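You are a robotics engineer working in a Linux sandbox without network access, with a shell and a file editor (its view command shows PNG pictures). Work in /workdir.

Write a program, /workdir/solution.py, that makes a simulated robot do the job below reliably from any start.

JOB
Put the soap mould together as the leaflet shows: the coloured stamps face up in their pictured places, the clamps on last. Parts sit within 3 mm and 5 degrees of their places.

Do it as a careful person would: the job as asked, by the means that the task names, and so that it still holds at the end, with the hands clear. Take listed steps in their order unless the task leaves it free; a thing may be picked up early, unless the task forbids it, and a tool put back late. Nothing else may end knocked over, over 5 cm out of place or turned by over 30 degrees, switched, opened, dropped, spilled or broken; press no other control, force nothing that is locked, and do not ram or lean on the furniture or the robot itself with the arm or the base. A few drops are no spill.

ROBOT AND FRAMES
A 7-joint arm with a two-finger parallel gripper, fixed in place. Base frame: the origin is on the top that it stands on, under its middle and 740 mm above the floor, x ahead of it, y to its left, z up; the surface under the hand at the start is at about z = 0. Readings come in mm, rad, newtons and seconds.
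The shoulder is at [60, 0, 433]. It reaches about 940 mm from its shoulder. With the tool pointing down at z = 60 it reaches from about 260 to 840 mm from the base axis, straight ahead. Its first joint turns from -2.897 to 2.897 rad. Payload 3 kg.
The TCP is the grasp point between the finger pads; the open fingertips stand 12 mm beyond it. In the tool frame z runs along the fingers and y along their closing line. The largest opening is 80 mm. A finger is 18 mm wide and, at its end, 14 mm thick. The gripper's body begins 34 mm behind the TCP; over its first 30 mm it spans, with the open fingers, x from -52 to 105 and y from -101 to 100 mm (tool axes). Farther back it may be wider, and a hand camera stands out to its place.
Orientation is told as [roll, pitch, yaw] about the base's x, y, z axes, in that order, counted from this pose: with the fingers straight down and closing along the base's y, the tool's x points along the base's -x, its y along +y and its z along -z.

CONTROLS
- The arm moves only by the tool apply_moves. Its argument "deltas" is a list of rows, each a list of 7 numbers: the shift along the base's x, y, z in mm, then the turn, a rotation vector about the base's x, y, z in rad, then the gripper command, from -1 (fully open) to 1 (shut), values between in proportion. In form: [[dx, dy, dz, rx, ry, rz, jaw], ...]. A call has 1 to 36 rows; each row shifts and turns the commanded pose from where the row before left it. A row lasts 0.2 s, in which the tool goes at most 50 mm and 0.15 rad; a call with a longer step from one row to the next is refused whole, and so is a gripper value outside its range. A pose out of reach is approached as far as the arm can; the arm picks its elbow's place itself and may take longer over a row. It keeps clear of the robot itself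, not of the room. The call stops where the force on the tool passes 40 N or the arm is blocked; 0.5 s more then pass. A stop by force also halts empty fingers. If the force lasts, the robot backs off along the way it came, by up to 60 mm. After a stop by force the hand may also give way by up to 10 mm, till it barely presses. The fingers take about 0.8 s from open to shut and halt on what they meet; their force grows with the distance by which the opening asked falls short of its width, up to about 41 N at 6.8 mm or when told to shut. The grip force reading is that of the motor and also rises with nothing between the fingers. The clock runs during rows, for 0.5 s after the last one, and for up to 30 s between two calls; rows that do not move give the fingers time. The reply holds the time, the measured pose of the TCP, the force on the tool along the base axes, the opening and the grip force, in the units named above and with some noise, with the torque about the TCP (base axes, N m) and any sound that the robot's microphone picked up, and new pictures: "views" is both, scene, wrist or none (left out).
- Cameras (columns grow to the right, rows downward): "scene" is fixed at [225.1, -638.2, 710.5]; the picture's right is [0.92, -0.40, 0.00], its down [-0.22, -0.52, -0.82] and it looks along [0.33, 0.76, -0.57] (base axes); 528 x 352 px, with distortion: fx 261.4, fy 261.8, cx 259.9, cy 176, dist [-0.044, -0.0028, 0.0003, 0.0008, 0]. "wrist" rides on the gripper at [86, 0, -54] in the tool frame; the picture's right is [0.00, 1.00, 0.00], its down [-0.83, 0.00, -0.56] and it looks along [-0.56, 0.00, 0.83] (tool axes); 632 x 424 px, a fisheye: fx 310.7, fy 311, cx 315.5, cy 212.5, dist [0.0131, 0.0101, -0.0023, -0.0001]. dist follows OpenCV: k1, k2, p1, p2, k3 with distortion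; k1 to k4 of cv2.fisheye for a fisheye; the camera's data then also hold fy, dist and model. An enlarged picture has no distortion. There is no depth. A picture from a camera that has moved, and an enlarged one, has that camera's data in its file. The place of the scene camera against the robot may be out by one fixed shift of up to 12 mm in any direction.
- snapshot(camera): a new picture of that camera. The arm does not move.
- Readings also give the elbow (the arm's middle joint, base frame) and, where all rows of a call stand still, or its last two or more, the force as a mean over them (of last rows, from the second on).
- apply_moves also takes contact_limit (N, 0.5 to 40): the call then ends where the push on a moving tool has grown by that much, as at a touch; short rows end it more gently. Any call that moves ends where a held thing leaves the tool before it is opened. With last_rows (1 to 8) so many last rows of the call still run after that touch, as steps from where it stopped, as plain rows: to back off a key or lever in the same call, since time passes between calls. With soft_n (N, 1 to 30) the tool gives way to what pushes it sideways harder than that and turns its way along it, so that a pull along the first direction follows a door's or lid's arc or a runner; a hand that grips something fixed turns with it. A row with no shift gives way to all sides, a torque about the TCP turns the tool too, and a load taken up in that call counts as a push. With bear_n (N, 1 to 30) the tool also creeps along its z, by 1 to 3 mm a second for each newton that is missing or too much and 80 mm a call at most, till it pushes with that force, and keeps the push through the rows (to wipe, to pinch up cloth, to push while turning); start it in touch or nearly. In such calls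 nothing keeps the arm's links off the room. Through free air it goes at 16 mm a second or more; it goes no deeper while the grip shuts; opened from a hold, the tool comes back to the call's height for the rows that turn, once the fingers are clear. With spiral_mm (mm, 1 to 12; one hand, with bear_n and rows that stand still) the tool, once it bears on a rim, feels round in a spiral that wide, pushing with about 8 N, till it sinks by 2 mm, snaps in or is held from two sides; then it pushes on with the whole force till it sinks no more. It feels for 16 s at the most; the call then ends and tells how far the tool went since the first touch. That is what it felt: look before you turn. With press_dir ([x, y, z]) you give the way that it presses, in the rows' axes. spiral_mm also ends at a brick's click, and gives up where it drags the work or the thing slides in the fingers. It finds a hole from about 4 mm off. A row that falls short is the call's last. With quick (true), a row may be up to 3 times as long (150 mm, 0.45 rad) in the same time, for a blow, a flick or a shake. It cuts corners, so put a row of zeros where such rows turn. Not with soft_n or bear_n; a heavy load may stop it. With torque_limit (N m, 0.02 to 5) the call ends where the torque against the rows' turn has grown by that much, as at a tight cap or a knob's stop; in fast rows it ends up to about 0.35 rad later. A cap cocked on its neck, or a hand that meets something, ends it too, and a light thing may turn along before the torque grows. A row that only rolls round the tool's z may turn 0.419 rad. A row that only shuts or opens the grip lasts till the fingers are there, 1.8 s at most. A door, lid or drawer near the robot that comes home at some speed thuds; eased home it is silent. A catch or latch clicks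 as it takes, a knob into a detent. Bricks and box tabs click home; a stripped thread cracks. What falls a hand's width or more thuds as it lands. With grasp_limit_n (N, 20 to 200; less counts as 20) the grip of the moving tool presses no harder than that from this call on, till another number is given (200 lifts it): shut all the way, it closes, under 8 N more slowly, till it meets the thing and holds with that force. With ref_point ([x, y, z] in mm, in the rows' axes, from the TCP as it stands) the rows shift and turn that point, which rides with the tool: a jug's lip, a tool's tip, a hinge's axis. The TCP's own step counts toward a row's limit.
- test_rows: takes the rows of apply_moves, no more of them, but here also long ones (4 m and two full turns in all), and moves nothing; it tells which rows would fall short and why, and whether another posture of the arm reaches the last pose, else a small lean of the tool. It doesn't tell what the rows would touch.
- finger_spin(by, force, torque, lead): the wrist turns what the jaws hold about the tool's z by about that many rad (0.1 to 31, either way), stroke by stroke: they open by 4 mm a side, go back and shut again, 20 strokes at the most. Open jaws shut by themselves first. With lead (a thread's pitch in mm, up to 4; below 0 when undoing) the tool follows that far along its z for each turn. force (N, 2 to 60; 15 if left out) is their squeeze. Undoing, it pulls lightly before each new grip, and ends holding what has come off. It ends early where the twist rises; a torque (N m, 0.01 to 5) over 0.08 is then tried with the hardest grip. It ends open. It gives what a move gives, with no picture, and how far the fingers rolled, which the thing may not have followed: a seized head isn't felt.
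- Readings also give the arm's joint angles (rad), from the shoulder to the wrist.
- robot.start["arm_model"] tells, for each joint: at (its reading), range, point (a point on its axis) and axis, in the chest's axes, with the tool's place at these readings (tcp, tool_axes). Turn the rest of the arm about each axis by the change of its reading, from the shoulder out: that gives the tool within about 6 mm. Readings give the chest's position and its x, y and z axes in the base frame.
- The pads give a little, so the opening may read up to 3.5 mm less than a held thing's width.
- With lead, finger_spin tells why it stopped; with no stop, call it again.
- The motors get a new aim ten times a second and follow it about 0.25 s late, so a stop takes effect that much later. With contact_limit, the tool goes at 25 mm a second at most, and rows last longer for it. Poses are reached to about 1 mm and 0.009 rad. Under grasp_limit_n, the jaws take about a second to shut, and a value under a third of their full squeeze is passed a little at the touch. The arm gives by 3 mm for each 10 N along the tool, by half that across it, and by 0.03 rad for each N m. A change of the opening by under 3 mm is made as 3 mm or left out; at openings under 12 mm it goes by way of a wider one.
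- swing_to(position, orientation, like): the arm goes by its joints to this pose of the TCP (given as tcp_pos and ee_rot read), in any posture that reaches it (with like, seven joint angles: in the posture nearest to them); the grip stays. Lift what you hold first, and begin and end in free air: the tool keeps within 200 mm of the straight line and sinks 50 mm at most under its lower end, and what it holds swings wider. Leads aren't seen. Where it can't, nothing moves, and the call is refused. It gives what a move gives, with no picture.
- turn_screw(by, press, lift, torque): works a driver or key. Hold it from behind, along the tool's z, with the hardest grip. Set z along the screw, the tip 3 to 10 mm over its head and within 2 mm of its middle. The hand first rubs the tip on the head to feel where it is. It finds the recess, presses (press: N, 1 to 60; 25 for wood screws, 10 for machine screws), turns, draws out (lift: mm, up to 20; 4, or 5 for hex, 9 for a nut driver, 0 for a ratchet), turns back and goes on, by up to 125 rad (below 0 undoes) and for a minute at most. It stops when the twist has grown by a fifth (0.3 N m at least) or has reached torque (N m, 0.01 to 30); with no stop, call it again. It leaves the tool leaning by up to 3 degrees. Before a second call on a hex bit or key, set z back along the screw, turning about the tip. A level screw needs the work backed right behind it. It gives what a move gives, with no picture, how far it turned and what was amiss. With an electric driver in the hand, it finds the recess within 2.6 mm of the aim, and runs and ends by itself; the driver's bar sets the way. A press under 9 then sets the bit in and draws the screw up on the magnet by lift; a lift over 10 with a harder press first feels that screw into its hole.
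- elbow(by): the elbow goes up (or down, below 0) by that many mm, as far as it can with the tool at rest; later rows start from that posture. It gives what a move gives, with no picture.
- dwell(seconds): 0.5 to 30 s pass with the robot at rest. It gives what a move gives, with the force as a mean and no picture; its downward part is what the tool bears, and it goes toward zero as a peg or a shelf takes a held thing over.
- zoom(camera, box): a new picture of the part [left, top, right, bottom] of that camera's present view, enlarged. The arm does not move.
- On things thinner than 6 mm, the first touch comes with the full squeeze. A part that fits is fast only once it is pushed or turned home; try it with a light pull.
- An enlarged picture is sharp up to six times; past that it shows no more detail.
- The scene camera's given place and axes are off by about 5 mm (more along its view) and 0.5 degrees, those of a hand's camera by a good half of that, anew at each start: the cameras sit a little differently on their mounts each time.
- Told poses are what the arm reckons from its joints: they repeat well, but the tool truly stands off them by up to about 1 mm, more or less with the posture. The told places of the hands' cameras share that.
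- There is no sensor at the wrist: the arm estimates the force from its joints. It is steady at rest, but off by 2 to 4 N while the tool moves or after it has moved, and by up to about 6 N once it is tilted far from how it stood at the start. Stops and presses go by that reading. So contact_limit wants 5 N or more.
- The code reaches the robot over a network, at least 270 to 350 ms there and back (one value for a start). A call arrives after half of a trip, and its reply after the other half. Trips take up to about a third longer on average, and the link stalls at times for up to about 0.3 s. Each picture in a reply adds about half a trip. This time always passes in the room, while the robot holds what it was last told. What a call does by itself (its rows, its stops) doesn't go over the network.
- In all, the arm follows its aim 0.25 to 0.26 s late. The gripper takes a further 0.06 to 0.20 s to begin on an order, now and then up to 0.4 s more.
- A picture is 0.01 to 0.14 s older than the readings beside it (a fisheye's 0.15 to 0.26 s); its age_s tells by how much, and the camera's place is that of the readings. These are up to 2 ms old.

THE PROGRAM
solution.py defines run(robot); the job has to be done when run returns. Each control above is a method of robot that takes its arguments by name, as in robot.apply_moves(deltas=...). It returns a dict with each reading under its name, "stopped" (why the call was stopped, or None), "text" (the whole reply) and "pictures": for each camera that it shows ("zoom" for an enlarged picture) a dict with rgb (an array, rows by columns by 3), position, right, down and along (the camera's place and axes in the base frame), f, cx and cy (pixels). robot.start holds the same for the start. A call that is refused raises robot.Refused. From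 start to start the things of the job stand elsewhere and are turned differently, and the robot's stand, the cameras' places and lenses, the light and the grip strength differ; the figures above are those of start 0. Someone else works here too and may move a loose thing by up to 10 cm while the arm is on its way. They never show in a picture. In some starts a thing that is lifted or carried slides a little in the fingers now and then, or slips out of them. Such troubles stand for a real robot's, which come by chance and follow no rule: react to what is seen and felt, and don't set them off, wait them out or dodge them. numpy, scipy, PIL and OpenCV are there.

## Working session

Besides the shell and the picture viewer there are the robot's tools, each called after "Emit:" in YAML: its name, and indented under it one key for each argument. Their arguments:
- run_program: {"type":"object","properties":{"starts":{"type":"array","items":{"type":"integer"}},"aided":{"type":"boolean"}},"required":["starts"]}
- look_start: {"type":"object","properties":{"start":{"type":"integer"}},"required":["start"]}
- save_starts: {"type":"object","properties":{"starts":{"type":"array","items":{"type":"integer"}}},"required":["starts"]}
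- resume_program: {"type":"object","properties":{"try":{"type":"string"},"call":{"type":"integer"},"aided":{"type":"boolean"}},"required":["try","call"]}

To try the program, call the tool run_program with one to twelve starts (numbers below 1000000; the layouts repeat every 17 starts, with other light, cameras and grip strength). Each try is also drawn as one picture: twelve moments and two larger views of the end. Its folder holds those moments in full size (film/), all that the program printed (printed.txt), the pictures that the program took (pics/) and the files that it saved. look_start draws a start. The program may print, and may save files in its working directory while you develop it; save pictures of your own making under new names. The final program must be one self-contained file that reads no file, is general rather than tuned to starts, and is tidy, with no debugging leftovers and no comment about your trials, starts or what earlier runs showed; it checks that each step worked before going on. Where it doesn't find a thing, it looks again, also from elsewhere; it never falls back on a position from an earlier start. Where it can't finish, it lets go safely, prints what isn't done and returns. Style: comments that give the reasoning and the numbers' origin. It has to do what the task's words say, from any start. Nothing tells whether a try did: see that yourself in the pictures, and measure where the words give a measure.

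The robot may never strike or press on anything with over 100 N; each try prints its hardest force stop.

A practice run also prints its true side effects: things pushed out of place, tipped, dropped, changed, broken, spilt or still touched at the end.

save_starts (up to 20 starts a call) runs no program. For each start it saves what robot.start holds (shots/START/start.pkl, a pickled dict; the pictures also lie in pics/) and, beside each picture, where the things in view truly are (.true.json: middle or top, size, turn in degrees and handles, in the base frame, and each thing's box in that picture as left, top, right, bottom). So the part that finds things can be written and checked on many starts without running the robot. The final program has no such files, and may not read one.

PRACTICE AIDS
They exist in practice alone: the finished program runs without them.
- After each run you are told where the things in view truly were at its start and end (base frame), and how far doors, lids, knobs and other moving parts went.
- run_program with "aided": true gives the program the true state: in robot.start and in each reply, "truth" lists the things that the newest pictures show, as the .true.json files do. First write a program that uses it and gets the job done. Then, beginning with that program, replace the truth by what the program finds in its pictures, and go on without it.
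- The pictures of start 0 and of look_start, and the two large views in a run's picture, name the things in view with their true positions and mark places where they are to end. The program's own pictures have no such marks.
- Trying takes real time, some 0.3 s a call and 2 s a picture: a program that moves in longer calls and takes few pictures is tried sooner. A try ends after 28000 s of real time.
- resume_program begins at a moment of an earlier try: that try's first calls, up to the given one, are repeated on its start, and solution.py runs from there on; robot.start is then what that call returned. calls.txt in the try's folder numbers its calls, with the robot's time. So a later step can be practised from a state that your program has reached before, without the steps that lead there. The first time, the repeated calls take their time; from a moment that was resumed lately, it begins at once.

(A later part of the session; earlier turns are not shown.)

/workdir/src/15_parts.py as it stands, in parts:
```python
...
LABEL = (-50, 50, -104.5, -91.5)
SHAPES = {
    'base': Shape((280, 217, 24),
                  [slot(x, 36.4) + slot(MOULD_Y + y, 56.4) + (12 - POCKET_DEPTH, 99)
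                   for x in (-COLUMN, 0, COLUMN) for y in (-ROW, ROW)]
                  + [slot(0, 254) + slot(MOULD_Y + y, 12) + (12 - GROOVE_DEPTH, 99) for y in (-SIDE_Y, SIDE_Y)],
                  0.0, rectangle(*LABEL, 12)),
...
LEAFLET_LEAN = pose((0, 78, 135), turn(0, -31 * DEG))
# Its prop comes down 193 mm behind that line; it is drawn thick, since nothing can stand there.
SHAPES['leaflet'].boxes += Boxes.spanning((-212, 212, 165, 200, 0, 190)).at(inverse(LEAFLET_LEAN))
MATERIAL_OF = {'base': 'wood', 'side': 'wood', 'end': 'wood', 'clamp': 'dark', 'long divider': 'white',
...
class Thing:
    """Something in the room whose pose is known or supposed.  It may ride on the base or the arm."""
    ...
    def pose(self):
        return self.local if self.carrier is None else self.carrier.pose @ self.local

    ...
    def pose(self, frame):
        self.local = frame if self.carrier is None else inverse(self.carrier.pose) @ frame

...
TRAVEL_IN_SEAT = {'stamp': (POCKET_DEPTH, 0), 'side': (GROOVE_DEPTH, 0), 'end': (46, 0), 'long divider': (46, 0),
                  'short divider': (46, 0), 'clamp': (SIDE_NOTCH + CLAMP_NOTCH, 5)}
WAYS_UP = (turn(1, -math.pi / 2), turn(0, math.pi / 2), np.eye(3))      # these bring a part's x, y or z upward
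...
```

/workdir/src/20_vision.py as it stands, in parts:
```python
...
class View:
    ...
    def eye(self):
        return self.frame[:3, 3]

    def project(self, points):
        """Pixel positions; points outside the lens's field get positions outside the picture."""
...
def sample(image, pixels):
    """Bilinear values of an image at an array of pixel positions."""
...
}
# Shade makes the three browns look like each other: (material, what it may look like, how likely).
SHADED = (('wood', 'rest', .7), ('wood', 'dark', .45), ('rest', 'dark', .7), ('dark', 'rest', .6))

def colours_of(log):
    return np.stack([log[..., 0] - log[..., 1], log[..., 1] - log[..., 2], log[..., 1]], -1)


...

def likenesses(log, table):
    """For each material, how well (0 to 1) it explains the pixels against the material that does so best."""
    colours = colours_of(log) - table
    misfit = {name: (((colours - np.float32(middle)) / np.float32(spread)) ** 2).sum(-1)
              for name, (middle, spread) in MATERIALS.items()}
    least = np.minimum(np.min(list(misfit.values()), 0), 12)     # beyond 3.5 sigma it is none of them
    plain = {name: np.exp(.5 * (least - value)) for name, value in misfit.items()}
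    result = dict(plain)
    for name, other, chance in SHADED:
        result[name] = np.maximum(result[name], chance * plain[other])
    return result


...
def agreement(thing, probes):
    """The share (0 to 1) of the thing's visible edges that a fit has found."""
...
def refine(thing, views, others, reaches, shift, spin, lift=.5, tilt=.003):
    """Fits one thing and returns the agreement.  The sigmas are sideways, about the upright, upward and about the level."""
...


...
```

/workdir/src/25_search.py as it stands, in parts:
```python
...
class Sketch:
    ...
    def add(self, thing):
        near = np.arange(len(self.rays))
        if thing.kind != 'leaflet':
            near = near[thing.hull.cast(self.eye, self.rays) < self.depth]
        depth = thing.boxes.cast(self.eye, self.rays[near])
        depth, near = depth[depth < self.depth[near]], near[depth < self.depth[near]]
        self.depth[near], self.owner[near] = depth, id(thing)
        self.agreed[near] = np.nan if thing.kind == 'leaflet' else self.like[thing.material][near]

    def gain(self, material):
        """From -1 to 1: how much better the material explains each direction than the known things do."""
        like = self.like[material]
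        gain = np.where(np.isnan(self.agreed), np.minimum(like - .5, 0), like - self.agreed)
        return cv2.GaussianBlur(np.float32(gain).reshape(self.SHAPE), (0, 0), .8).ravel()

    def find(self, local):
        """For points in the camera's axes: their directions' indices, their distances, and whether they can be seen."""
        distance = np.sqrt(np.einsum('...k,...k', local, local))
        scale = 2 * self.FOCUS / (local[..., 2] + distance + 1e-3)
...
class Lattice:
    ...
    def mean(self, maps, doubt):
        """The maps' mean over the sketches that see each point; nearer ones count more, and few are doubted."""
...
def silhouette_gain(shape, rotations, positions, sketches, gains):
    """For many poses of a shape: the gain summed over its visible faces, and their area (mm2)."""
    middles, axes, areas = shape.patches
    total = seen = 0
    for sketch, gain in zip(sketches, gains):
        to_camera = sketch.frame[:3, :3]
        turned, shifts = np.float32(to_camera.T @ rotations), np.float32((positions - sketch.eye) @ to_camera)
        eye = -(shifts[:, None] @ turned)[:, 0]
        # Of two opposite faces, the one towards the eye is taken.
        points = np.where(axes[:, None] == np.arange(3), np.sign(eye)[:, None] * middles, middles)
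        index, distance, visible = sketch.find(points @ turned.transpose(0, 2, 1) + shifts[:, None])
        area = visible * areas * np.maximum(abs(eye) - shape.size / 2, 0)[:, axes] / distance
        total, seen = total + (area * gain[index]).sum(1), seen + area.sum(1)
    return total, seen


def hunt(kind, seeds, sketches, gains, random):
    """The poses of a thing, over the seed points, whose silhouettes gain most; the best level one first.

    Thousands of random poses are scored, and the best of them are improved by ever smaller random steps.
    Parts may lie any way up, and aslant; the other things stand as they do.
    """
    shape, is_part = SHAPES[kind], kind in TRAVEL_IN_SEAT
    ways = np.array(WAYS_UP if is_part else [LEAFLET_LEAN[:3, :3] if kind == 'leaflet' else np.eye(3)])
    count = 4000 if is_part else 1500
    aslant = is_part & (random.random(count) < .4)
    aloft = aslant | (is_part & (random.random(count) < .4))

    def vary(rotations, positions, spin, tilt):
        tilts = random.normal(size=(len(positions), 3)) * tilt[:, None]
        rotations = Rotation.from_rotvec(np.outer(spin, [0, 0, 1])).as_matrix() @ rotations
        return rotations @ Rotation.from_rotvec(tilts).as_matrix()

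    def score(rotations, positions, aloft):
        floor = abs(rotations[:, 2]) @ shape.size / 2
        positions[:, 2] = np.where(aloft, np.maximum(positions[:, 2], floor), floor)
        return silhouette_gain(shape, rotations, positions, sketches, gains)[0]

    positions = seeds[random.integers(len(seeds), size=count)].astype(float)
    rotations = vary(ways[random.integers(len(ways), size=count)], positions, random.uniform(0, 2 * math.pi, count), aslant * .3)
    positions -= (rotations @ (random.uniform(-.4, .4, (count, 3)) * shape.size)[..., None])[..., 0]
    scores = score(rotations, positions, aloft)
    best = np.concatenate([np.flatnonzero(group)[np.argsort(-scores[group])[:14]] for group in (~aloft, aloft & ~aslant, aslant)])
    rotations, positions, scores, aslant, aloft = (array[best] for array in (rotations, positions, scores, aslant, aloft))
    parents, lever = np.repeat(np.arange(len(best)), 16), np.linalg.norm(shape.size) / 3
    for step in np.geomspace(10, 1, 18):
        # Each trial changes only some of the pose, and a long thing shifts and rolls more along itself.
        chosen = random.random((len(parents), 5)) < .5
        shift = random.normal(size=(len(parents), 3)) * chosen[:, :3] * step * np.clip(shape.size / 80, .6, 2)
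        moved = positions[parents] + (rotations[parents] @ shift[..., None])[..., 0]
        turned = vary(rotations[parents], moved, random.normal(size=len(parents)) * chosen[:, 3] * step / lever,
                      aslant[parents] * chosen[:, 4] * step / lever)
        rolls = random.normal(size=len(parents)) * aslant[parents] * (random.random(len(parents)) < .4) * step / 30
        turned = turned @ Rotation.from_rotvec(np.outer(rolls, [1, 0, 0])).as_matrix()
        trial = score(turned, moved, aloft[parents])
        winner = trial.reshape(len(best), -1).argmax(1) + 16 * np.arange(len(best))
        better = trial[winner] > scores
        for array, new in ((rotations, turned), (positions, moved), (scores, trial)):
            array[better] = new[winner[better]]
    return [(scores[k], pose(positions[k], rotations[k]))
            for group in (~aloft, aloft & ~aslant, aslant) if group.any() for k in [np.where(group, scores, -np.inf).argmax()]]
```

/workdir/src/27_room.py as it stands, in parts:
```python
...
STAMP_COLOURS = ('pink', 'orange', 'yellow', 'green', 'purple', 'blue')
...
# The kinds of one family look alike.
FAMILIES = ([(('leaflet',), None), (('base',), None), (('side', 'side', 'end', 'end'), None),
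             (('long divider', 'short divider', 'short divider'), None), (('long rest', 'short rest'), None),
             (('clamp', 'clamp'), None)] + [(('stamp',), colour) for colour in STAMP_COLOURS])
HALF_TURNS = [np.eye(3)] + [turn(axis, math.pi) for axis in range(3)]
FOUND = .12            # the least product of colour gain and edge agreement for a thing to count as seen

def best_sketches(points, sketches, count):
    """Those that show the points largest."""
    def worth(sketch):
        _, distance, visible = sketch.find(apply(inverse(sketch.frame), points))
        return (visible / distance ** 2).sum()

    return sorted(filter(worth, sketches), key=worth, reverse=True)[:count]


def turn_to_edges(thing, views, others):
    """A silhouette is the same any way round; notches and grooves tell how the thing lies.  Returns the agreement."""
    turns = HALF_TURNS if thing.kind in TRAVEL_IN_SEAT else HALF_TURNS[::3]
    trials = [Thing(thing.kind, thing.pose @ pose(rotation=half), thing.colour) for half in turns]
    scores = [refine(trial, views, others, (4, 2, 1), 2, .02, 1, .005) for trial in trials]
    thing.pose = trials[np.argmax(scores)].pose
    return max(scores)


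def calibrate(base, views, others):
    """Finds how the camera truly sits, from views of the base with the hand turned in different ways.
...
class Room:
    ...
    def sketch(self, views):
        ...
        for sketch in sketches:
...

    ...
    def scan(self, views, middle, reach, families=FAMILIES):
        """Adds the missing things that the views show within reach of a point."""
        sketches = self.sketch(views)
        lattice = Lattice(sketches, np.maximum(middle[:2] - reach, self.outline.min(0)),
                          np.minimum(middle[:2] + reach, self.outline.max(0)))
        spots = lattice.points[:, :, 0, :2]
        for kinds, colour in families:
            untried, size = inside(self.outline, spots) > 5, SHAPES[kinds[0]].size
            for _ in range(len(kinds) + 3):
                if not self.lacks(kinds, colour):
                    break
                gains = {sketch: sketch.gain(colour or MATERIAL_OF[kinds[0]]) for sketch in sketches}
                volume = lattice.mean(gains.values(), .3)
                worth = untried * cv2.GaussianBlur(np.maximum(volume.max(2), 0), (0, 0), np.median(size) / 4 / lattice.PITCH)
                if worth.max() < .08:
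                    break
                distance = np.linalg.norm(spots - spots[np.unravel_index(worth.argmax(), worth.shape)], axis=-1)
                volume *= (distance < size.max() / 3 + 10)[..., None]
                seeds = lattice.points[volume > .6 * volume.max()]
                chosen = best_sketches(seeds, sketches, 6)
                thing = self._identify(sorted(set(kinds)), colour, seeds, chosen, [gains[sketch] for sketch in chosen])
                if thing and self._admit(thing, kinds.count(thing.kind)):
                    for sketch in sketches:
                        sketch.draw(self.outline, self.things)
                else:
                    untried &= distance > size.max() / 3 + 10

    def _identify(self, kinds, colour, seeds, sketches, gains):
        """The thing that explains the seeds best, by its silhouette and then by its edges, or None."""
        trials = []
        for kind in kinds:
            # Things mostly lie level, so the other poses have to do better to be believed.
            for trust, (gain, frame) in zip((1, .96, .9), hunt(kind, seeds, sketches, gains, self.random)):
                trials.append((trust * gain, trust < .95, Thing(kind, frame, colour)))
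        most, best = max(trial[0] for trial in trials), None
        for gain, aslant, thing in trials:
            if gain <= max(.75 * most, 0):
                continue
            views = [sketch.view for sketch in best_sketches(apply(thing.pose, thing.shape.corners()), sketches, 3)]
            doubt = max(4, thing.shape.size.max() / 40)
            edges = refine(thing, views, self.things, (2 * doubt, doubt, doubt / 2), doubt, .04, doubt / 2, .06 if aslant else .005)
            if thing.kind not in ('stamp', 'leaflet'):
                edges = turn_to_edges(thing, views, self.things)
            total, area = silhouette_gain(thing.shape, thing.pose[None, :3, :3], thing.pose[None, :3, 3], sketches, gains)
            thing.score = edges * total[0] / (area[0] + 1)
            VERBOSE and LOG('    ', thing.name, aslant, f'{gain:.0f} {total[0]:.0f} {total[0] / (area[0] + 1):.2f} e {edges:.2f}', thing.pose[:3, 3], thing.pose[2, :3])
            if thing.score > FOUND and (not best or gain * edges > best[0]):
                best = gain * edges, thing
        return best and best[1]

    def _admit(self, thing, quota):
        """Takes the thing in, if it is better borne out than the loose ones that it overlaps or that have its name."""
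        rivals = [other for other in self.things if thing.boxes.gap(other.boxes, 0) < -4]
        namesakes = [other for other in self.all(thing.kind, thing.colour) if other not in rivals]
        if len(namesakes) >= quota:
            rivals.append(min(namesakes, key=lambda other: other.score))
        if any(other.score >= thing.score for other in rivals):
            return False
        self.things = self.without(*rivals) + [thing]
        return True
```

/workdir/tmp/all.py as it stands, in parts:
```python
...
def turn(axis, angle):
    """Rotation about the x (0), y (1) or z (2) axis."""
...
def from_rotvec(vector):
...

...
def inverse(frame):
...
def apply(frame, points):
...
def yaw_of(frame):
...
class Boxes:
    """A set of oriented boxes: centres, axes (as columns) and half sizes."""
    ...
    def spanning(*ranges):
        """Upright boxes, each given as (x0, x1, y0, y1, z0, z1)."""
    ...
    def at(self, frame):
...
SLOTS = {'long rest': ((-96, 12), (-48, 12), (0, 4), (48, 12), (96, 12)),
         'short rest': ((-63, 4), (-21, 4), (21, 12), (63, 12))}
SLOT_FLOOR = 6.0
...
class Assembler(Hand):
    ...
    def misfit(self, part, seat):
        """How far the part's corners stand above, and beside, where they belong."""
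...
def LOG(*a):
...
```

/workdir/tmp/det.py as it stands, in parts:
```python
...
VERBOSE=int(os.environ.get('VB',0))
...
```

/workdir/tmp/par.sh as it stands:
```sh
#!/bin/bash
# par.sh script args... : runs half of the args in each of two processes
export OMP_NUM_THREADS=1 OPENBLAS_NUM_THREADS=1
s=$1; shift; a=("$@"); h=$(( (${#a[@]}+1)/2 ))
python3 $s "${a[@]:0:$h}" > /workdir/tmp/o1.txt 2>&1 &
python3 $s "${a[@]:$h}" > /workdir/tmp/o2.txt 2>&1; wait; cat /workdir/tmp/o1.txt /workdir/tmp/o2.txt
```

View /workdir/tmp/a.png

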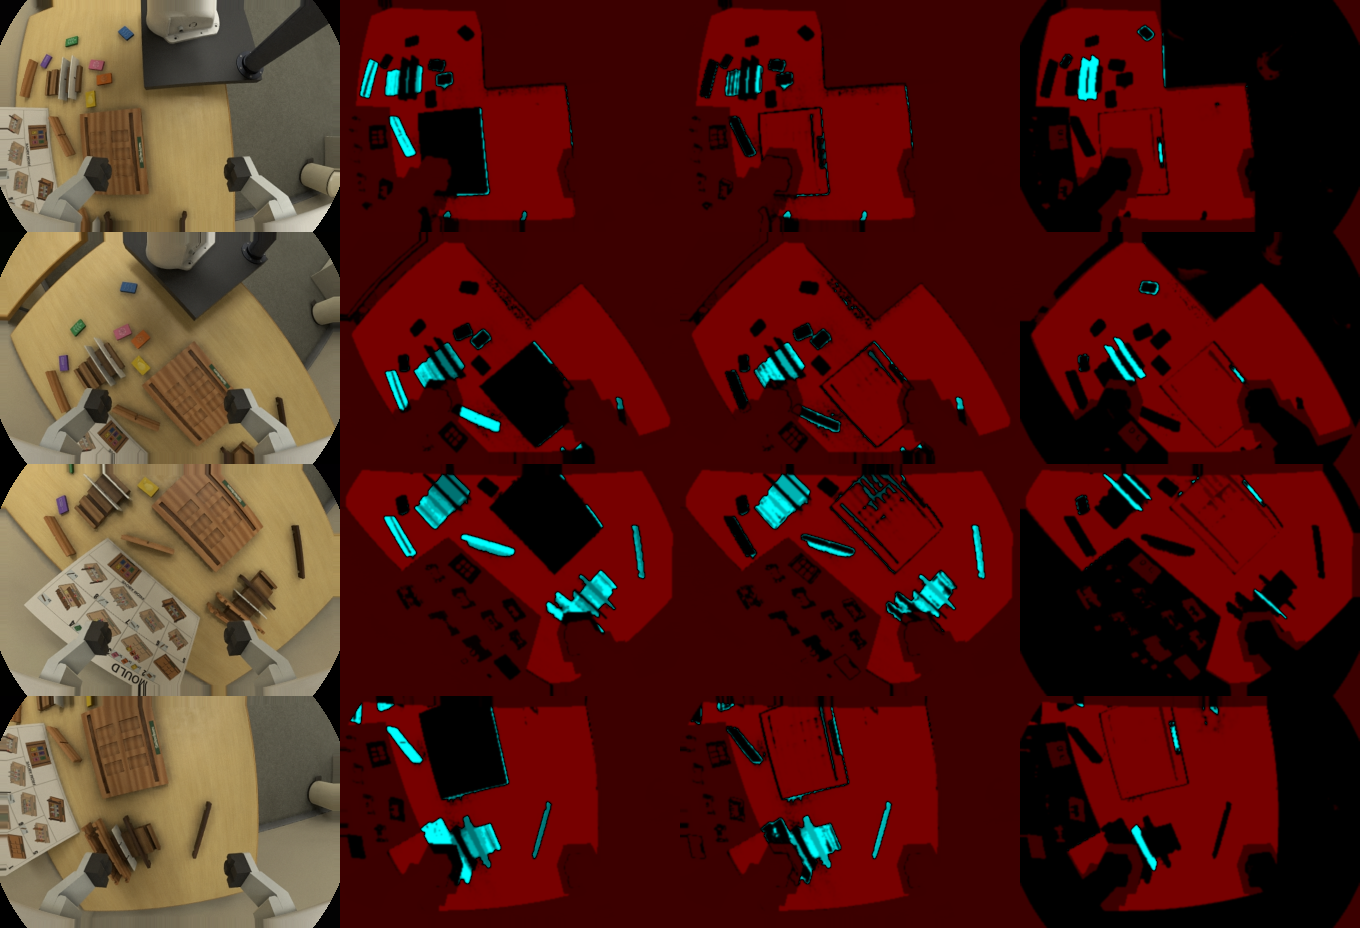

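```bash
cd /workdir && python3 - <<'EOF'
import re
def sub(path,a,b,n=1):
    s=open(path).read(); assert a in s,(path,a); open(path,'w').write(s.replace(a,b))
sub('src/15_parts.py','''# Its prop comes down 193 mm behind that line; it is drawn thick, since nothing can stand there.
SHAPES['leaflet'].boxes += Boxes.spanning((-212, 212, 165, 200, 0, 190)).at(inverse(LEAFLET_LEAN))''',
'''# Its prop comes down 193 mm behind that line; the room between the two is drawn filled.
SHAPES['leaflet'].boxes += Boxes.spanning((-215, 215, 50, 200, 0, 75), (-215, 215, 120, 200, 0, 190)).at(inverse(LEAFLET_LEAN))''')
sub('src/20_vision.py','''def likenesses(log, table):
    """For each material, how well (0 to 1) it explains the pixels against the material that does so best."""''','''def likenesses(log, table):
    """For each material, how well (0 to 1) it explains the pixels against the material that does so best."""''')
sub('src/20_vision.py','''    plain = {name: np.exp(.5 * (least - value)) for name, value in misfit.items()}
    result = dict(plain)
    for name, other, chance in SHADED:
        result[name] = np.maximum(result[name], chance * plain[other])
    return result
''','''    return {name: np.exp(.5 * (least - value)) for name, value in misfit.items()}


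def in_shade(like, material, shade=1.0):
    """The likeness to a material that may well (1) or hardly (0) lie in the shade."""
    return np.max([like[material]] + [shade * chance * like[other] for name, other, chance in SHADED if name == material], 0)
''')
sub('src/25_search.py','''else self.like[thing.material][near]''','''else in_shade(self.like, thing.material)[near]''')
sub('src/25_search.py','''        """From -1 to 1: how much better the material explains each direction than the known things do."""
        like = self.like[material]
        gain = np.where(np.isnan(self.agreed), np.minimum(like - .5, 0), like - self.agreed)
        return cv2.GaussianBlur(np.float32(gain).reshape(self.SHAPE), (0, 0), .8).ravel()
''','''        """From -1 to 1: how much better the material explains each direction than the known things do.

        There is one column for upright faces, which are often in the shade, and one for tops.
        """
        like, agreed = np.c_[in_shade(self.like, material), in_shade(self.like, material, .3)], self.agreed[:, None]
        gain = np.where(np.isnan(agreed), np.minimum(like - .5, 0), like - agreed)
        return cv2.GaussianBlur(np.float32(gain).reshape(*self.SHAPE, 2), (0, 0), .8).reshape(-1, 2)
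''')
sub('src/25_search.py','''    total = seen = 0
    for sketch''','''    total = seen = 0
    is_top = np.intp(abs(rotations[:, 2, axes]) > .7)
    for sketch''')
sub('src/25_search.py','''(area * gain[index]).sum(1)''','''(area * gain[index, is_top]).sum(1)''')
s=open('src/25_search.py').read()
i=s.index('def hunt(')
s=s[:i]+'''def hunt(kind, seeds, sketches, gains, random):
    """The poses of a thing, over the seed points, whose silhouettes match best: one for each way of lying.

    Thousands of random poses are scored, and the best of them are improved by ever smaller random steps.
    A part may lie with any axis up, on the table or higher, or aslant; the other things stand as they do.
    Returns (score, pose, whether it is aslant) for each.
    """
    shape = SHAPES[kind]
    if kind in TRAVEL_IN_SEAT:
        manners = [(way, aloft, False) for way in WAYS_UP for aloft in (False, True)] + [(way, True, True) for way in WAYS_UP]
        if shape.size[0] > 100:                  # a plank stays on its end only where it is set so
            manners = manners[:1] + manners[2:6] + manners[7:]
    else:
        manners = [(LEAFLET_LEAN[:3, :3] if kind == 'leaflet' else np.eye(3), False, False)]
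    tries, kept, children = 600, 6, 14
    rotations, aloft, aslant = (np.repeat(column, tries, 0) for column in zip(*manners))

    def vary(rotations, spin, tilt):
        tilts = random.normal(size=(len(spin), 3)) * tilt
        return Rotation.from_rotvec(np.outer(spin, [0, 0, 1])).as_matrix() @ rotations @ Rotation.from_rotvec(tilts).as_matrix()

    def score(rotations, positions, aloft):
        floor = abs(rotations[:, 2]) @ shape.size / 2
        positions[:, 2] = np.where(aloft, np.maximum(positions[:, 2], floor), floor)
        return match(*silhouette_gain(shape, rotations, positions, sketches, gains))

    rotations = vary(rotations, random.uniform(0, 2 * math.pi, len(aloft)), aslant[:, None] * .3)
    positions = (seeds[random.integers(len(seeds), size=len(aloft))]
                 - (rotations @ (random.uniform(-.4, .4, (len(aloft), 3)) * shape.size)[..., None])[..., 0])
    scores = score(rotations, positions, aloft)
    best = (np.argsort(-scores.reshape(-1, tries))[:, :kept] + tries * np.arange(len(manners))[:, None]).ravel()
    rotations, positions, scores, aslant, aloft = (array[best] for array in (rotations, positions, scores, aslant, aloft))
    parents = np.repeat(np.arange(len(best)), children)
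    levers = np.hypot(np.roll(shape.size, 1), np.roll(shape.size, 2)) / 3         # mm that the faces move per rad
    for step in np.geomspace(10, 1, 18):
        # Each trial changes only some of the pose, and a long thing shifts more along itself.
        chosen = random.random((len(parents), 7)) < .45
        shift = random.normal(size=(len(parents), 3)) * chosen[:, :3] * step * np.clip(shape.size / 80, .6, 2)
        moved = positions[parents] + (rotations[parents] @ shift[..., None])[..., 0]
        turned = vary(rotations[parents], random.normal(size=len(parents)) * chosen[:, 3] * step / levers.max(),
                      aslant[parents, None] * chosen[:, 4:] * step / np.maximum(levers, 30))
        trial = score(turned, moved, aloft[parents])
        winner = trial.reshape(-1, children).argmax(1) + children * np.arange(len(best))
        better = trial[winner] > scores
        for array, new in ((rotations, turned), (positions, moved), (scores, trial)):
            array[better] = new[winner[better]]
    return [(scores[k], pose(positions[k], rotations[k]), aslant[k])
            for k in scores.reshape(-1, kept).argmax(1) + kept * np.arange(len(manners))]
'''
s=s.replace('''def hunt(''','''def match(gain, area):
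    """A matched filter: it grows with the area explained, and falls with every part of the silhouette that is not."""
    return gain / np.sqrt(area + 500)


def hunt(''')
open('src/25_search.py','w').write(s)
s=open('src/27_room.py').read()
i=s.index('    def _identify'); j=s.index('    def _admit')
s=s[:i]+'''    def _identify(self, kinds, colour, seeds, sketches, gains):
        """The thing that explains the seeds best, by its silhouette and then by its edges, or None."""
        trials = sorted(((matched, kind, frame, aslant) for kind in kinds
                         for matched, frame, aslant in hunt(kind, seeds, sketches, gains, self.random)), key=lambda trial: -trial[0])
        tried, best = [], (0, None, None)
        for matched, kind, frame, aslant in trials:
            thing = Thing(kind, frame, colour)
            if matched <= max(.8 * trials[0][0], 0) or any(alike(thing, other) for other in tried):
                continue
            tried.append(Thing(kind, frame, colour))
            views = [sketch.view for sketch in best_sketches(apply(frame, thing.shape.corners()), sketches, 3)]
            doubt = max(4, thing.shape.size.max() / 40)
            edges = refine(thing, views, self.things, (2 * doubt, doubt, doubt / 2), doubt, .04, doubt / 2, .06 if aslant else .005)
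            gain, area = silhouette_gain(thing.shape, thing.pose[None, :3, :3], thing.pose[None, :3, 3], sketches, gains)
            thing.score = edges * gain[0] / (area[0] + 1)
            # Things mostly lie level, so a slanting pose has to do better to be believed.
            worth = match(gain[0], area[0]) * edges * (.92 if aslant else 1)
            VERBOSE and LOG('    ', thing.name, aslant, f'{matched:.0f} {match(gain[0], area[0]):.0f} {gain[0] / (area[0] + 1):.2f} e {edges:.2f}', thing.pose[:3, 3], thing.pose[2, :3])
            if thing.score > FOUND and worth > best[0]:
                best = worth, thing, views
        _, thing, views = best
        if thing and thing.kind not in ('stamp', 'leaflet'):
            turn_to_edges(thing, views, self.things)
        return thing

'''+s[j:]
s=s.replace('''def turn_to_edges(''','''def alike(thing, other):
    """Whether two supposed things fill the same room, to within 3 mm."""
    corners, others = (apply(one.pose, one.shape.corners()) for one in (thing, other))
    return np.linalg.norm(corners[:, None] - others, axis=2).min(1).max() < 3


def turn_to_edges(''')
s=s.replace("volume = lattice.mean(gains.values(), .3)","volume = lattice.mean([gain.mean(1) for gain in gains.values()], .3)")
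s=s.replace('''    scores = [refine(trial, views, others, (4, 2, 1), 2, .02, 1, .005) for trial in trials]
    thing.pose''','''    scores = [refine(trial, views, others, (4, 2, 1), 2, .02, 1, .005) for trial in trials]
    if thing.kind == 'base':                     # its label tells more than its edges do
        label = [(x, (LABEL[2] + LABEL[3]) / 2, 12) for x in range(LABEL[0], LABEL[1], 4)]
        scores = [-sum(likenesses(sample(view.log, view.project(apply(trial.pose, label))), view.camera.table)['wood'].mean()
                       for view in views) for trial in trials]
    thing.pose''').replace("""    thing.pose = trials[np.argmax(scores)].pose
    return max(scores)""","""    thing.pose = trials[np.argmax(scores)].pose""").replace("  Returns the agreement.\"\"\"\n    turns","\"\"\"\n    turns")
open('src/27_room.py','w').write(s)
EOF
tmp/par.sh tmp/det.py 35 37 39 41 42 44 46 47 50
```

```text
1 1 2 2 25s base 10 1 cal 0.64 17 lacks ['side'] bad [('long rest', 999, 0, 0.32)] low [('short rest', 0.24), ('long rest', 0.32), ('leaflet', 0.38)]
3 1 2 2 24s base 2 1 cal 0.62 17 lacks ['side', 'long rest'] bad [('side', 1, 180, 0.62), ('short divider', 5, 1, 0.43), ('long divider', 2, 180, 0.43)] low [('short rest', 0.33), ('leaflet', 0.43), ('long divider', 0.43)]
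5 1 2 2 23s base 6 1 cal 0.63 19 lacks [] bad [('side', 1, 180, 0.52), ('short divider', 343, 95, 0.13), ('long divider', 5, 0, 0.47)] low [('short divider', 0.13), ('short rest', 0.17), ('long rest', 0.43)]
7 1 2 2 32s base 13 0 cal 0.63 17 lacks ['long divider', 'long rest'] bad [('end', 4, 0, 0.43), ('short divider', 8, 1, 0.41)] low [('short rest', 0.27), ('short divider', 0.41), ('end', 0.43)]
8 1 2 2 24s base 4 1 cal 0.64 19 lacks [] bad [('side', 0, 180, 0.55), ('short divider', 1, 180, 0.51), ('short divider', 543, 15, 0.29)] low [('short rest', 0.18), ('short divider', 0.29), ('leaflet', 0.33)]
10 1 2 2 24s base 11 1 cal 0.63 19 lacks [] bad [('side', 1, 180, 0.53), ('long divider', 561, 91, 0.19), ('short divider', 4, 180, 0.46), ('short divider', 1, 180, 0.47), ('purple stamp', 1, 4, 0.79)] low [('long divider', 0.19), ('short rest', 0.23), ('end', 0.26)]
12 1 2 2 25s base 6 1 cal 0.64 17 lacks ['long rest'] bad [('side', 1, 180, 0.52), ('side', 1, 179, 0.55), ('long divider', 740, 51, 0.22), ('clamp', 2, 6, 0.27)] low [('long divider', 0.22), ('clamp', 0.27), ('clamp', 0.29)]
13 1 2 2 25s base 10 1 cal 0.63 18 lacks ['side'] bad [('side', 1, 180, 0.4), ('long divider', 830, 75, 0.41), ('short divider', 9, 0, 0.38), ('long rest', 999, 0, 0.29)] low [('short rest', 0.12), ('long rest', 0.29), ('short divider', 0.38)]
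16 1 2 2 27s base 6 1 cal 0.65 18 lacks ['long rest'] bad [('side', 3, 180, 0.48), ('long divider', 3, 180, 0.4)] low [('short rest', 0.18), ('leaflet', 0.25), ('long divider', 0.4)]
```

```bash
cd /workdir && VB=1 tmp/par.sh tmp/det.py 37 41 | grep -v "stamp\|clamp\|base F\|leaflet F" | cut -c1-150; grep -A17 "start 7 " tmp/list.txt | grep -v stamp | cut -c1-80 | tail -n +2
```

```text
     end False 183 182 0.92 e 0.68 [ 549.35 -124.59    4.82] [ 0.  1. -0.]
     end True 180 182 0.92 e 0.69 [ 549.36 -124.53    4.75] [ 0.01  1.   -0.02]
     end True 158 176 0.93 e 0.58 [ 549.02 -124.96   10.05] [-0.01  0.95  0.31]
     side True 165 160 0.68 e 0.31 [384.77 578.98  20.6 ] [-0.03  0.67 -0.74]
     side False 160 158 0.92 e 0.59 [392.34 566.89  33.01] [-0.   -0.01  1.  ]
     side True 159 149 0.69 e 0.27 [356.18 561.57  53.34] [-0.16  0.63  0.76]
     side False 159 159 0.92 e 0.67 [392.45 567.34  32.88] [-0.    0.01  1.  ]
     end True 156 134 0.67 e 0.21 [368.92 552.72  21.14] [0.06 0.77 0.63]
     end True 155 133 0.67 e 0.20 [371.03 538.19  35.4 ] [-0.15 -0.71  0.69]
     side False 152 144 0.57 e 0.29 [369.21 574.88  -0.26] [0. 1. 0.]
     end False 137 135 0.83 e 0.24 [371.71 556.86  26.62] [0. 0. 1.]
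     end False 137 135 0.83 e 0.29 [371.76 556.76  27.04] [-0.  0.  1.]
     end False 133 131 0.68 e 0.22 [373.75 567.39   7.96] [ 0.  1. -0.]
     end False 132 131 0.68 e 0.20 [377.92 570.52   5.3 ] [0. 1. 0.]
     side True 158 156 0.93 e 0.48 [344.72 567.13  33.54] [0. 0. 1.]
     side False 157 156 0.93 e 0.62 [344.4  566.96  33.97] [-0.  0.  1.]
     side True 157 156 0.93 e 0.61 [344.74 567.21  33.78] [ 0.  0. -1.]
     side False 157 156 0.93 e 0.66 [344.74 567.17  33.63] [-0.  0.  1.]
     end True 145 143 0.77 e 0.20 [345.57 541.36  25.32] [0.07 0.6  0.8 ]
     end True 143 139 0.73 e 0.26 [345.18 529.58  28.57] [-0.11 -0.68  0.73]
     end False 133 132 0.95 e 0.52 [343.89 518.81  37.85] [-0. -0.  1.]
     end False 131 132 0.95 e 0.53 [343.98 518.99  37.46] [-0. -0.  1.]
     end False 128 125 0.68 e 0.26 [361.17 564.23   5.  ] [-0.  1. -0.]
     end False 127 123 0.67 e 0.27 [362.01 562.38   3.81] [-0.  1.  0.]
     side True 110 51 0.23 e 0.22 [306.81 574.37  27.11] [0.1  0.81 0.58]
     side True 109 98 0.45 e 0.26 [307.48 586.45  32.49] [0.06 0.68 0.73]
     end True 106 65 0.36 e 0.28 [262.97 552.82  21.13] [-0.07 -0.74  0.67]
     end True 103 97 0.54 e 0.23 [259.15 558.23  42.49] [ 0.22  0.68 -0.7 ]
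     short divider True 95 93 0.80 e 0.54 [393.2  -35.55  27.76] [0.01 0.01 1.  ]
     short divider False 92 93 0.81 e 0.48 [393.59 -35.88  27.32] [-0. -0.  1.]
     long divider True 89 86 0.72 e 0.42 [393.17 -42.72  30.13] [-0.03  0.01  1.  ]
     long divider False 88 85 0.72 e 0.32 [394.42 -40.13  28.24] [-0.  0.  1.]
     long divider False 85 87 0.73 e 0.37 [393.51 -43.2   27.57] [-0. -0.  1.]
     short divider True 89 81 0.79 e 0.38 [352.69 -38.74  32.51] [0.06 0.07 1.  ]
     short divider True 88 88 0.83 e 0.52 [350.18 -35.17  35.17] [ 0.01 -0.01  1.  ]
     short divider False 84 71 0.67 e 0.38 [355.77 -40.53  25.95] [-0.  0.  1.]
     long divider False 82 78 0.71 e 0.36 [351.93 -45.05  32.2 ] [ 0. -0.  1.]
     long divider True 82 80 0.72 e 0.34 [351.48 -43.33  30.46] [ 0.06 -0.02  1.  ]
     long divider True 81 80 0.67 e 0.40 [350.   -42.16  32.21] [-0.01  0.08  1.  ]
     long divider False 78 68 0.61 e 0.39 [355.47 -44.88  20.65] [-0.  0.  1.]
     long divider False 67 62 0.69 e 0.55 [295.93 566.51  39.02] [-0. -0.  1.]
     long divider True 67 65 0.75 e 0.57 [295.74 566.27  31.34] [ 0.01 -0.    1.  ]
     short divider True 66 64 0.76 e 0.51 [296.1  558.28  33.9 ] [-0.03  0.    1.  ]
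     short divider True 66 64 0.76 e 0.50 [295.89 558.3   34.25] [-0.04  0.   -1.  ]
     short divider False 66 64 0.77 e 0.48 [295.4  558.27  31.95] [-0.  0.  1.]
     long divider False 58 65 0.75 e 0.58 [295.88 566.41  30.91] [ 0. -0.  1.]
     short divider False 57 54 0.66 e 0.46 [298.58 571.67  28.7 ] [-0.  0.  1.]
     short rest False 157 156 0.63 e 0.43 [263.05 568.09   8.65] [-0. -0.  1.]
     long rest False 151 142 0.56 e 0.44 [308.1  567.42   9.2 ] [-0. -0.  1.]
     short rest False 138 121 0.47 e 0.71 [413.75 -34.87   9.09] [0.   0.01 1.  ]
     short rest False 156 155 0.63 e 0.45 [263.5  567.95   9.5 ] [-0. -0.  1.]
     long rest False 155 148 0.56 e 0.45 [307.96 567.68   9.25] [0. 0. 1.]
     short rest False 156 149 0.61 e 0.42 [266.05 568.4    9.32] [-0. -0.  1.]
     long rest False 156 147 0.56 e 0.46 [307.96 567.68   9.26] [-0. -0.  1.]
     long rest False 54 50 0.38 e 0.11 [49.25 87.94  4.63] [-0.  0.  1.]
     short rest False 51 50 0.38 e 0.14 [86.18 91.33  8.29] [-0. -0.  1.]
3 1 2 2 23s base 2 1 cal 0.62 17 lacks ['side', 'long rest'] bad [('side', 1, 180, 0.62), ('short divider', 5, 1, 0.43), ('long divider', 2, 180, 0.43
     end True 136 129 0.88 e 0.66 [ 368.84 -226.22   28.16] [-0.    0.02  1.  ]
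     end False 134 128 0.86 e 0.38 [ 372.39 -221.63   28.12] [-0.01 -0.01  1.  ]
     end True 121 117 0.64 e 0.24 [ 371.49 -229.19   29.67] [-0.14  0.61 -0.78]
     side False 169 167 0.92 e 0.60 [726.53 155.2   32.53] [-0.  0.  1.]
     side True 169 167 0.92 e 0.60 [726.62 155.23  32.71] [ 0.   -0.01  1.  ]
     side True 161 114 0.43 e 0.19 [655.77 234.32  26.46] [ 0.02  0.77 -0.64]
     side False 157 144 0.57 e 0.26 [730.11 175.28   0.36] [0. 1. 0.]
     side False 156 143 0.56 e 0.26 [731.42 175.8    0.19] [-0.01  1.    0.  ]
     end True 142 135 0.96 e 0.53 [706.61 143.15  36.62] [ 0.   -0.04  1.  ]
     end False 140 137 0.96 e 0.49 [706.28 143.54  36.04] [ 0.   -0.01  1.  ]
     end False 138 137 0.96 e 0.46 [706.76 143.9   35.79] [-0.  0.  1.]
     side True 135 86 0.34 e 0.20 [651.18 237.12  29.6 ] [-0.07  0.76  0.64]
     end True 129 124 0.63 e 0.25 [661.04 255.44  39.13] [ 0.08 -0.65  0.75]
     end True 128 127 0.65 e 0.23 [664.02 260.2   30.35] [ 0.08  0.7  -0.71]
     side True 120 117 0.47 e 0.25 [645.98 241.19  44.25] [ 0.23  0.65 -0.73]
     side False 112 107 0.50 e 0.21 [655.59 239.45  28.84] [-0.  0.  1.]
     side True 126 121 0.81 e 0.61 [702.43 197.04  33.72] [-0.01  0.    1.  ]
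     side False 125 121 0.81 e 0.67 [702.26 196.93  33.55] [-0. -0.  1.]
     side False 125 121 0.81 e 0.63 [702.35 196.97  33.61] [-0.  0.  1.]
     side True 107 104 0.58 e 0.30 [700.73 190.95  31.4 ] [0.03 0.29 0.96]
     end True 106 101 0.65 e 0.23 [679.15 178.57  23.64] [0.15 0.55 0.82]
     end True 104 94 0.76 e 0.54 [658.82 173.15  36.  ] [0.04 0.03 1.  ]
     end True 115 74 0.38 e 0.17 [662.26 272.34  21.59] [-0.04 -0.71  0.7 ]
     side True 114 112 0.47 e 0.21 [658.18 239.26  21.81] [-0.01  0.69  0.72]
     side True 111 71 0.32 e 0.21 [685.96 249.55  14.55] [-0.13  0.72 -0.68]
     end True 98 73 0.45 e 0.20 [624.35 281.58  55.09] [ 0.51  0.72 -0.46]
     end False 94 89 0.52 e 0.19 [670.38 276.29  25.98] [ 0. -0.  1.]
     end False 94 92 0.54 e 0.12 [662.58 267.63  24.68] [0. 0. 1.]
     end False 101 93 0.68 e 0.63 [ 480.76 -350.66   19.86] [-0. -0.  1.]
     short divider False 65 56 0.59 e 0.18 [ 82.84 -14.79   3.32] [-0.  1.  0.]
     short divider False 64 47 0.48 e 0.19 [ 81.07 -25.16   1.3 ] [ 0.  1. -0.]
     long divider False 63 54 0.59 e 0.17 [ 75.36 -26.53   3.09] [ 0.  1. -0.]
     long divider False 63 47 0.50 e 0.18 [ 74.13 -40.42   0.66] [0. 1. 0.]
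     long divider True 62 52 0.67 e 0.10 [96.74 51.34 34.52] [-0.07  0.43  0.9 ]
     short divider False 62 60 0.75 e 0.18 [90.72  1.26 21.97] [ 0. -0.  1.]
     short divider True 62 57 0.78 e 0.14 [95.18 -9.31 32.74] [-0.03  0.4   0.92]
     short divider False 62 59 0.70 e 0.12 [ 95.74 -12.82  23.19] [-0.  0.  1.]
     long divider True 62 54 0.67 e 0.18 [106.84 -33.98  42.59] [-0.4   0.64 -0.65]
     short divider True 62 58 0.70 e 0.16 [92.24 -1.89 26.12] [-0.1   0.67  0.73]
     long divider False 61 58 0.75 e 0.10 [91.39 43.79 26.05] [-0.  0.  1.]
     long divider False 61 59 0.79 e 0.09 [91.42 44.07 27.54] [-0.  0.  1.]
     short divider False 97 94 0.82 e 0.56 [ 337.64 -198.79   27.23] [-0.  0.  1.]
     short divider True 96 93 0.80 e 0.46 [ 337.98 -197.7    28.47] [0.   0.01 1.  ]
     short divider False 94 93 0.82 e 0.54 [ 337.59 -199.07   26.6 ] [-0. -0.  1.]
     long divider True 90 87 0.72 e 0.43 [ 334.18 -201.9    28.28] [-0.03 -0.01  1.  ]
     long divider False 90 84 0.69 e 0.41 [ 332.8  -210.55   22.02] [0. 0. 1.]
     long divider False 89 84 0.69 e 0.41 [ 332.7  -210.86   21.74] [-0. -0.  1.]
     short divider False 28 25 0.59 e 0.20 [30.66  1.43  2.45] [0. 1. 0.]
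     long divider False 26 21 0.44 e 0.23 [ 28.8  -22.31   3.77] [ 0.  1. -0.]
     long divider False 25 15 0.23 e 0.18 [67.68 57.95  1.55] [0. 1. 0.]
     short divider False 25 22 0.43 e 0.24 [108.43   5.81  80.3 ] [ 1. -0.  0.]
     long divider False 24 22 0.41 e 0.16 [107.26   4.77  86.85] [ 1. -0. -0.]
     short divider True 24 24 0.48 e 0.28 [46.51 -6.81 43.98] [-0.51  0.82  0.26]
     long divider True 23 20 0.37 e 0.15 [61.52 66.58  5.11] [-0.03  0.96  0.28]
     short divider False 75 73 0.81 e 0.51 [ 306.73 -168.32   36.74] [-0. -0.  1.]
     short divider True 75 73 0.82 e 0.44 [ 306.67 -170.14   34.16] [0.08 0.04 1.  ]
     short divider True 75 72 0.81 e 0.46 [ 306.4  -170.14   36.76] [ 0.01  0.04 -1.  ]
     short divider False 72 57 0.62 e 0.48 [ 307.57 -176.08   26.78] [ 0.   -0.01  1.  ]
     long divider True 71 66 0.71 e 0.38 [ 303.68 -173.19   36.59] [-0.01  0.04  1.  ]
     long divider False 70 67 0.71 e 0.42 [ 302.91 -172.51   36.7 ] [-0. -0.  1.]
     long divider True 69 68 0.72 e 0.48 [ 301.17 -174.45   36.17] [ 0.02 -0.   -1.  ]
     long divider False 67 51 0.54 e 0.40 [ 301.79 -182.14   26.59] [-0.    0.01  1.  ]
     short divider False 64 62 0.70 e 0.16 [ 76.61 -15.22   1.77] [ 0.  1. -0.]
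     short divider False 64 58 0.61 e 0.18 [ 81.44 -13.1    2.62] [ 0.  1. -0.]
     short divider True 64 57 0.76 e 0.22 [86.24  1.18 23.57] [-0.03 -0.38  0.92]
     long divider False 63 56 0.63 e 0.16 [ 71.19 -38.84   0.14] [-0.  1. -0.]
     long divider False 63 56 0.67 e 0.13 [ 73.48 -44.78   4.28] [-0.  1.  0.]
     short divider False 62 57 0.68 e 0.11 [96.88 -2.7  23.86] [0. 0. 1.]
     short divider False 62 57 0.68 e 0.14 [99.31 -1.36 26.36] [ 0. -0.  1.]
     long divider True 62 56 0.67 e 0.14 [ 71.86 -42.63   8.39] [-0.03  0.96  0.29]
     short divider True 62 58 0.72 e 0.19 [ 96.78 -28.76  31.34] [0.34 0.77 0.54]
     long divider False 61 51 0.59 e 0.11 [93.07 44.98 23.96] [-0. -0.  1.]
     long divider True 61 49 0.57 e 0.14 [117.59 -22.68  45.13] [-0.26 -0.03  0.96]
     short divider False 65 58 0.61 e 0.18 [ 79.47 -14.18   1.06] [ 0.  1. -0.]
     short divider False 64 58 0.60 e 0.17 [82.11 -7.72  2.96] [ 0.  1. -0.]
     long divider False 63 56 0.63 e 0.17 [ 70.88 -38.89  -0.08] [-0.  1. -0.]
     long divider True 63 53 0.65 e 0.11 [111.07  46.57  44.2 ] [-0.18  0.17  0.97]
     short divider True 63 53 0.63 e 0.22 [83.64 31.76 19.82] [-0.06  0.79  0.61]
     short divider False 62 53 0.65 e 0.17 [92.2  35.38 22.56] [-0. -0.  1.]
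     short divider False 62 60 0.74 e 0.18 [91.31  0.98 22.54] [-0.  0.  1.]
     long divider True 62 59 0.82 e 0.14 [102.54  40.89  42.76] [-0.28  0.63  0.72]
     short divider True 61 50 0.59 e 0.15 [106.78  37.77  33.7 ] [-0.18 -0.03  0.98]
     long divider False 61 48 0.55 e 0.11 [93.12 45.01 24.03] [-0. -0.  1.]
     long divider False 61 55 0.81 e 0.09 [85.19 39.8  23.74] [0. 0. 1.]
     long rest False 165 163 0.59 e 0.40 [675.2  244.74  10.18] [-0.01 -0.    1.  ]
     short rest False 157 149 0.59 e 0.34 [682.81 230.46  10.9 ] [-0. -0.  1.]
     short rest False 116 107 0.43 e 0.63 [ 353.36 -211.35   10.72] [-0.  0.  1.]
     long rest False 157 154 0.54 e 0.40 [675.17 244.77  10.18] [-0.01 -0.    1.  ]
     short rest False 153 149 0.59 e 0.33 [682.6  231.75  10.27] [0. 0. 1.]
     long rest False 165 162 0.58 e 0.40 [675.17 244.76  10.17] [-0. -0.  1.]
     short rest False 157 152 0.61 e 0.35 [682.57 231.77  10.28] [0. 0. 1.]
     long rest False 157 154 0.54 e 0.40 [675.19 244.77  10.17] [-0.   -0.01  1.  ]
     short rest False 153 145 0.56 e 0.35 [682.86 230.42  10.87] [-0. -0.  1.]
7 1 2 2 29s base 13 0 cal 0.63 17 lacks ['long divider', 'long rest'] bad [('end', 4, 0, 0.43), ('short divider', 8, 1, 0.41)] low [('short rest', 0.2
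   dark mould clamp [440, 329, 14] [208, 12, 28] 57  
   dark mould clamp [654, 281, 20] [208, 12, 28] -150  
   leaflet [710, -152, 133] [420, 193, 265] -136  
   long divider [678, 239, 29] [172, 4, 46] -150  
   mould end [369, -226, 29] [158, 12, 46] -132  
   mould end [481, -351, 23] [158, 12, 46] -14  
   mould side [702, 198, 33] [254, 12, 54] -150  
   mould side [725, 156, 33] [254, 12, 54] 30  
   short divider [307, -169, 29] [156, 4, 46] -132  
   short divider [338, -197, 29] [156, 4, 46] -132  
   slotted rest [353, -211, 10] [100, 162, 20] -132  
== start 8 [195.3, -351.1, 321.0] [0.0, 0.0, 0.0] scene [ 397.4 -496.6  544.4] [
```

```bash
cd /workdir
cat > tmp/ed.py <<'EOF'
def sub(path,a,b):
    path='/workdir/src/'+path; s=open(path).read(); assert s.count(a)>=1,(path,a[:60]); open(path,'w').write(s.replace(a,b))
def between(path,a,b,new):
    "replaces from the start of a up to (not including) b; b=None means to the end"
    path='/workdir/src/'+path; s=open(path).read(); i=s.index(a); j=len(s) if b is None else s.index(b,i+1); open(path,'w').write(s[:i]+new+s[j:])
EOF
python3 - <<'EOF'
exec(open('/workdir/tmp/ed.py').read())
between('20_vision.py','# Shade makes','\n\ndef colours_of','''# Shade makes the three browns look like each other: (material, what it may look like, how likely on an
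# upright face and on a top).  A rest's top is full of dark slots.
SHADED = (('wood', 'rest', .7, .2), ('wood', 'dark', .45, .1), ('rest', 'dark', .7, .7), ('dark', 'rest', .6, .3))
''')
between('20_vision.py','def in_shade','\n\n# ----','''def in_shade(like, material, top=False):
    """The likeness to a material, allowing for shade."""
    return np.max([like[material]] + [chances[top] * like[other] for name, other, *chances in SHADED if name == material], 0)
''')
sub('25_search.py',"in_shade(self.like, material, .3)","in_shade(self.like, material, True)")
sub('25_search.py',"Returns (score, pose, whether it is aslant) for each.","Returns (pose, whether it is aslant) for each.")
sub('25_search.py',"[(scores[k], pose(positions[k], rotations[k]), aslant[k])","[(pose(positions[k], rotations[k]), aslant[k])")
between('27_room.py',"FAMILIES = (","HALF_TURNS",'''FAMILIES = ([(('leaflet',), None), (('base',), None), (('side', 'side', 'end', 'end'), None),
             (('long rest', 'short rest'), None), (('long divider', 'short divider', 'short divider'), None),
             (('clamp', 'clamp'), None)] + [(('stamp',), colour) for colour in STAMP_COLOURS])
''')
between('27_room.py',"FOUND = ","\n\ndef best_sk",'''# A true thing shows over half of its edges and a mean colour gain over 0.4; shadows and clutter show under 0.3 of the edges.
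LEAST_EDGES, LEAST_GAIN = .36, .25
''')
between('27_room.py',"    def _identify","    def _admit",'''    def _suggestions(self, kind, spot):
        """Poses near the spot with a part standing in the middle of a rest's slot: either may point to the other."""
        for other in self.things:
            if np.linalg.norm(other.pose[:2, 3] - spot) < 220:
                part, rest = (other.kind, kind) if kind in SLOTS else (kind, other.kind)
                size, level = SHAPES[part].size, pose((*other.pose[:2, 3], 0), turn(2, yaw_of(other.pose)))
                for y in [y for y, thickness in SLOTS.get(rest, ()) if thickness == size[1]]:
                    if kind == part:
                        yield level @ pose((0, y, SLOT_FLOOR + size[2] / 2))
                    else:
                        yield from (level @ pose(rotation=half) @ pose((0, -y, 10)) for half in HALF_TURNS[::3])

    def _identify(self, kinds, colour, seeds, sketches, gains):
        """The thing that explains the seeds best, by its silhouette and then by its edges, or None."""
        def silhouette(thing):
            return np.ravel(silhouette_gain(thing.shape, thing.pose[None, :3, :3], thing.pose[None, :3, 3], sketches, gains))

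        # Things mostly lie level, and often stand in the slots; the other poses have to do better to be believed.
        trials = [(1.1, Thing(kind, frame)) for kind in kinds for frame in self._suggestions(kind, seeds[:, :2].mean(0))]
        trials += [(.9 if aslant else 1, Thing(kind, frame, colour))
                   for kind in kinds for frame, aslant in hunt(kind, seeds, sketches, gains, self.random)]
        matches = np.array([trust * match(*silhouette(thing)) for trust, thing in trials])
        tried, best = [], (0, None, None)
        for k in np.argsort(-matches):
            trust, thing = trials[k]
            if matches[k] <= max(.8 * matches.max(), 0) or any(alike(thing, other) for other in tried):
                continue
            tried.append(Thing(thing.kind, thing.pose, colour))
            views = [sketch.view for sketch in best_sketches(apply(thing.pose, thing.shape.corners()), sketches, 3)]
            doubt = max(4, thing.shape.size.max() / 40)
            edges = refine(thing, views, self.things, (2 * doubt, doubt, doubt / 2, doubt / 4), doubt, .04,
                           .5 if trust > 1 else doubt, .06 if trust < 1 else .005)
            gain, area = silhouette(thing)
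            thing.score, worth = edges * gain / (area + 1), trust * match(gain, area) * edges
            VERBOSE > 1 and LOG('    ', thing.name, trust, f'{matches[k]:.0f} {match(gain, area):.0f} {gain / (area + 1):.2f} e {edges:.2f}', thing.pose[:3, 3], thing.pose[2, :3])
            if edges > LEAST_EDGES and gain > LEAST_GAIN * area and worth > best[0]:
                best = worth, thing, views
        _, thing, views = best
        VERBOSE and LOG('  ?', kinds[0], seeds.mean(0).round(), len(seeds), f'{matches.max():.0f}', thing and (thing.name, thing.pose[:3, 3].round(), round(float(thing.score), 2)))
        if thing and thing.kind not in ('stamp', 'leaflet'):
            turn_to_edges(thing, views, self.things)
        return thing

''')
EOF
VB=1 tmp/par.sh tmp/det.py 37 | grep -v "stamp" | cut -c1-250
```

```text
  ? leaflet [614. 341.  31.] 7740 394 ('leaflet', array([584., 326., 131.]), 0.44)
  ? base [245. 262.  33.] 6214 503 ('base', array([234., 248.,  11.]), 0.46)
  ? end [ 519. -106.   15.] 740 183 ('end', array([ 549., -125.,    5.]), 0.63)
  ? end [369. 531.  32.] 1877 161 ('side', array([392., 567.,  33.]), 0.63)
  ? end [348. 541.  29.] 1059 157 ('side', array([345., 567.,  34.]), 0.62)
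  ? end [215. 565.  23.] 478 100 None
  ? end [456. 241.  20.] 496 110 ('end', array([454., 236.,  24.]), 0.62)
  ? long rest [261. 552.  26.] 1709 187 ('long rest', array([296., 568.,  10.]), 0.34)
  ? long rest [440. -33.  21.] 996 160 ('short rest', array([414., -35.,   9.]), 0.37)
  ? long divider [374.  -2.  30.] 232 99 ('short divider', array([393., -35.,  28.]), 0.39)
  ? long divider [544. 129.  11.] 62 65 ('short divider', array([351., -34.,  29.]), 0.44)
  ? long divider [544. 129.  11.] 62 36 ('long divider', array([605., 140.,   2.]), 0.44)
  ? long divider [   9. -114.   24.] 42 10 None
  ? long divider [296. 599.  28.] 84 76 ('short divider', array([296., 558.,  29.]), 0.44)
  ? long divider [392.  -7.  30.] 135 95 ('short divider', array([393., -35.,  28.]), 0.39)
  ? clamp [251. 635.  18.] 80 76 ('clamp', array([248., 569.,  20.]), 0.33)
  ? clamp [ 24. 370.  15.] 201 99 ('clamp', array([ -7., 371.,  13.]), 0.52)
3 1 2 2 26s base 2 1 cal 0.62 18 lacks ['long divider'] bad [('side', 1, 180, 0.63), ('short divider', 596, 1, 0.44)] low [('clamp', 0.33), ('long rest', 0.34), ('short rest', 0.37)]
```

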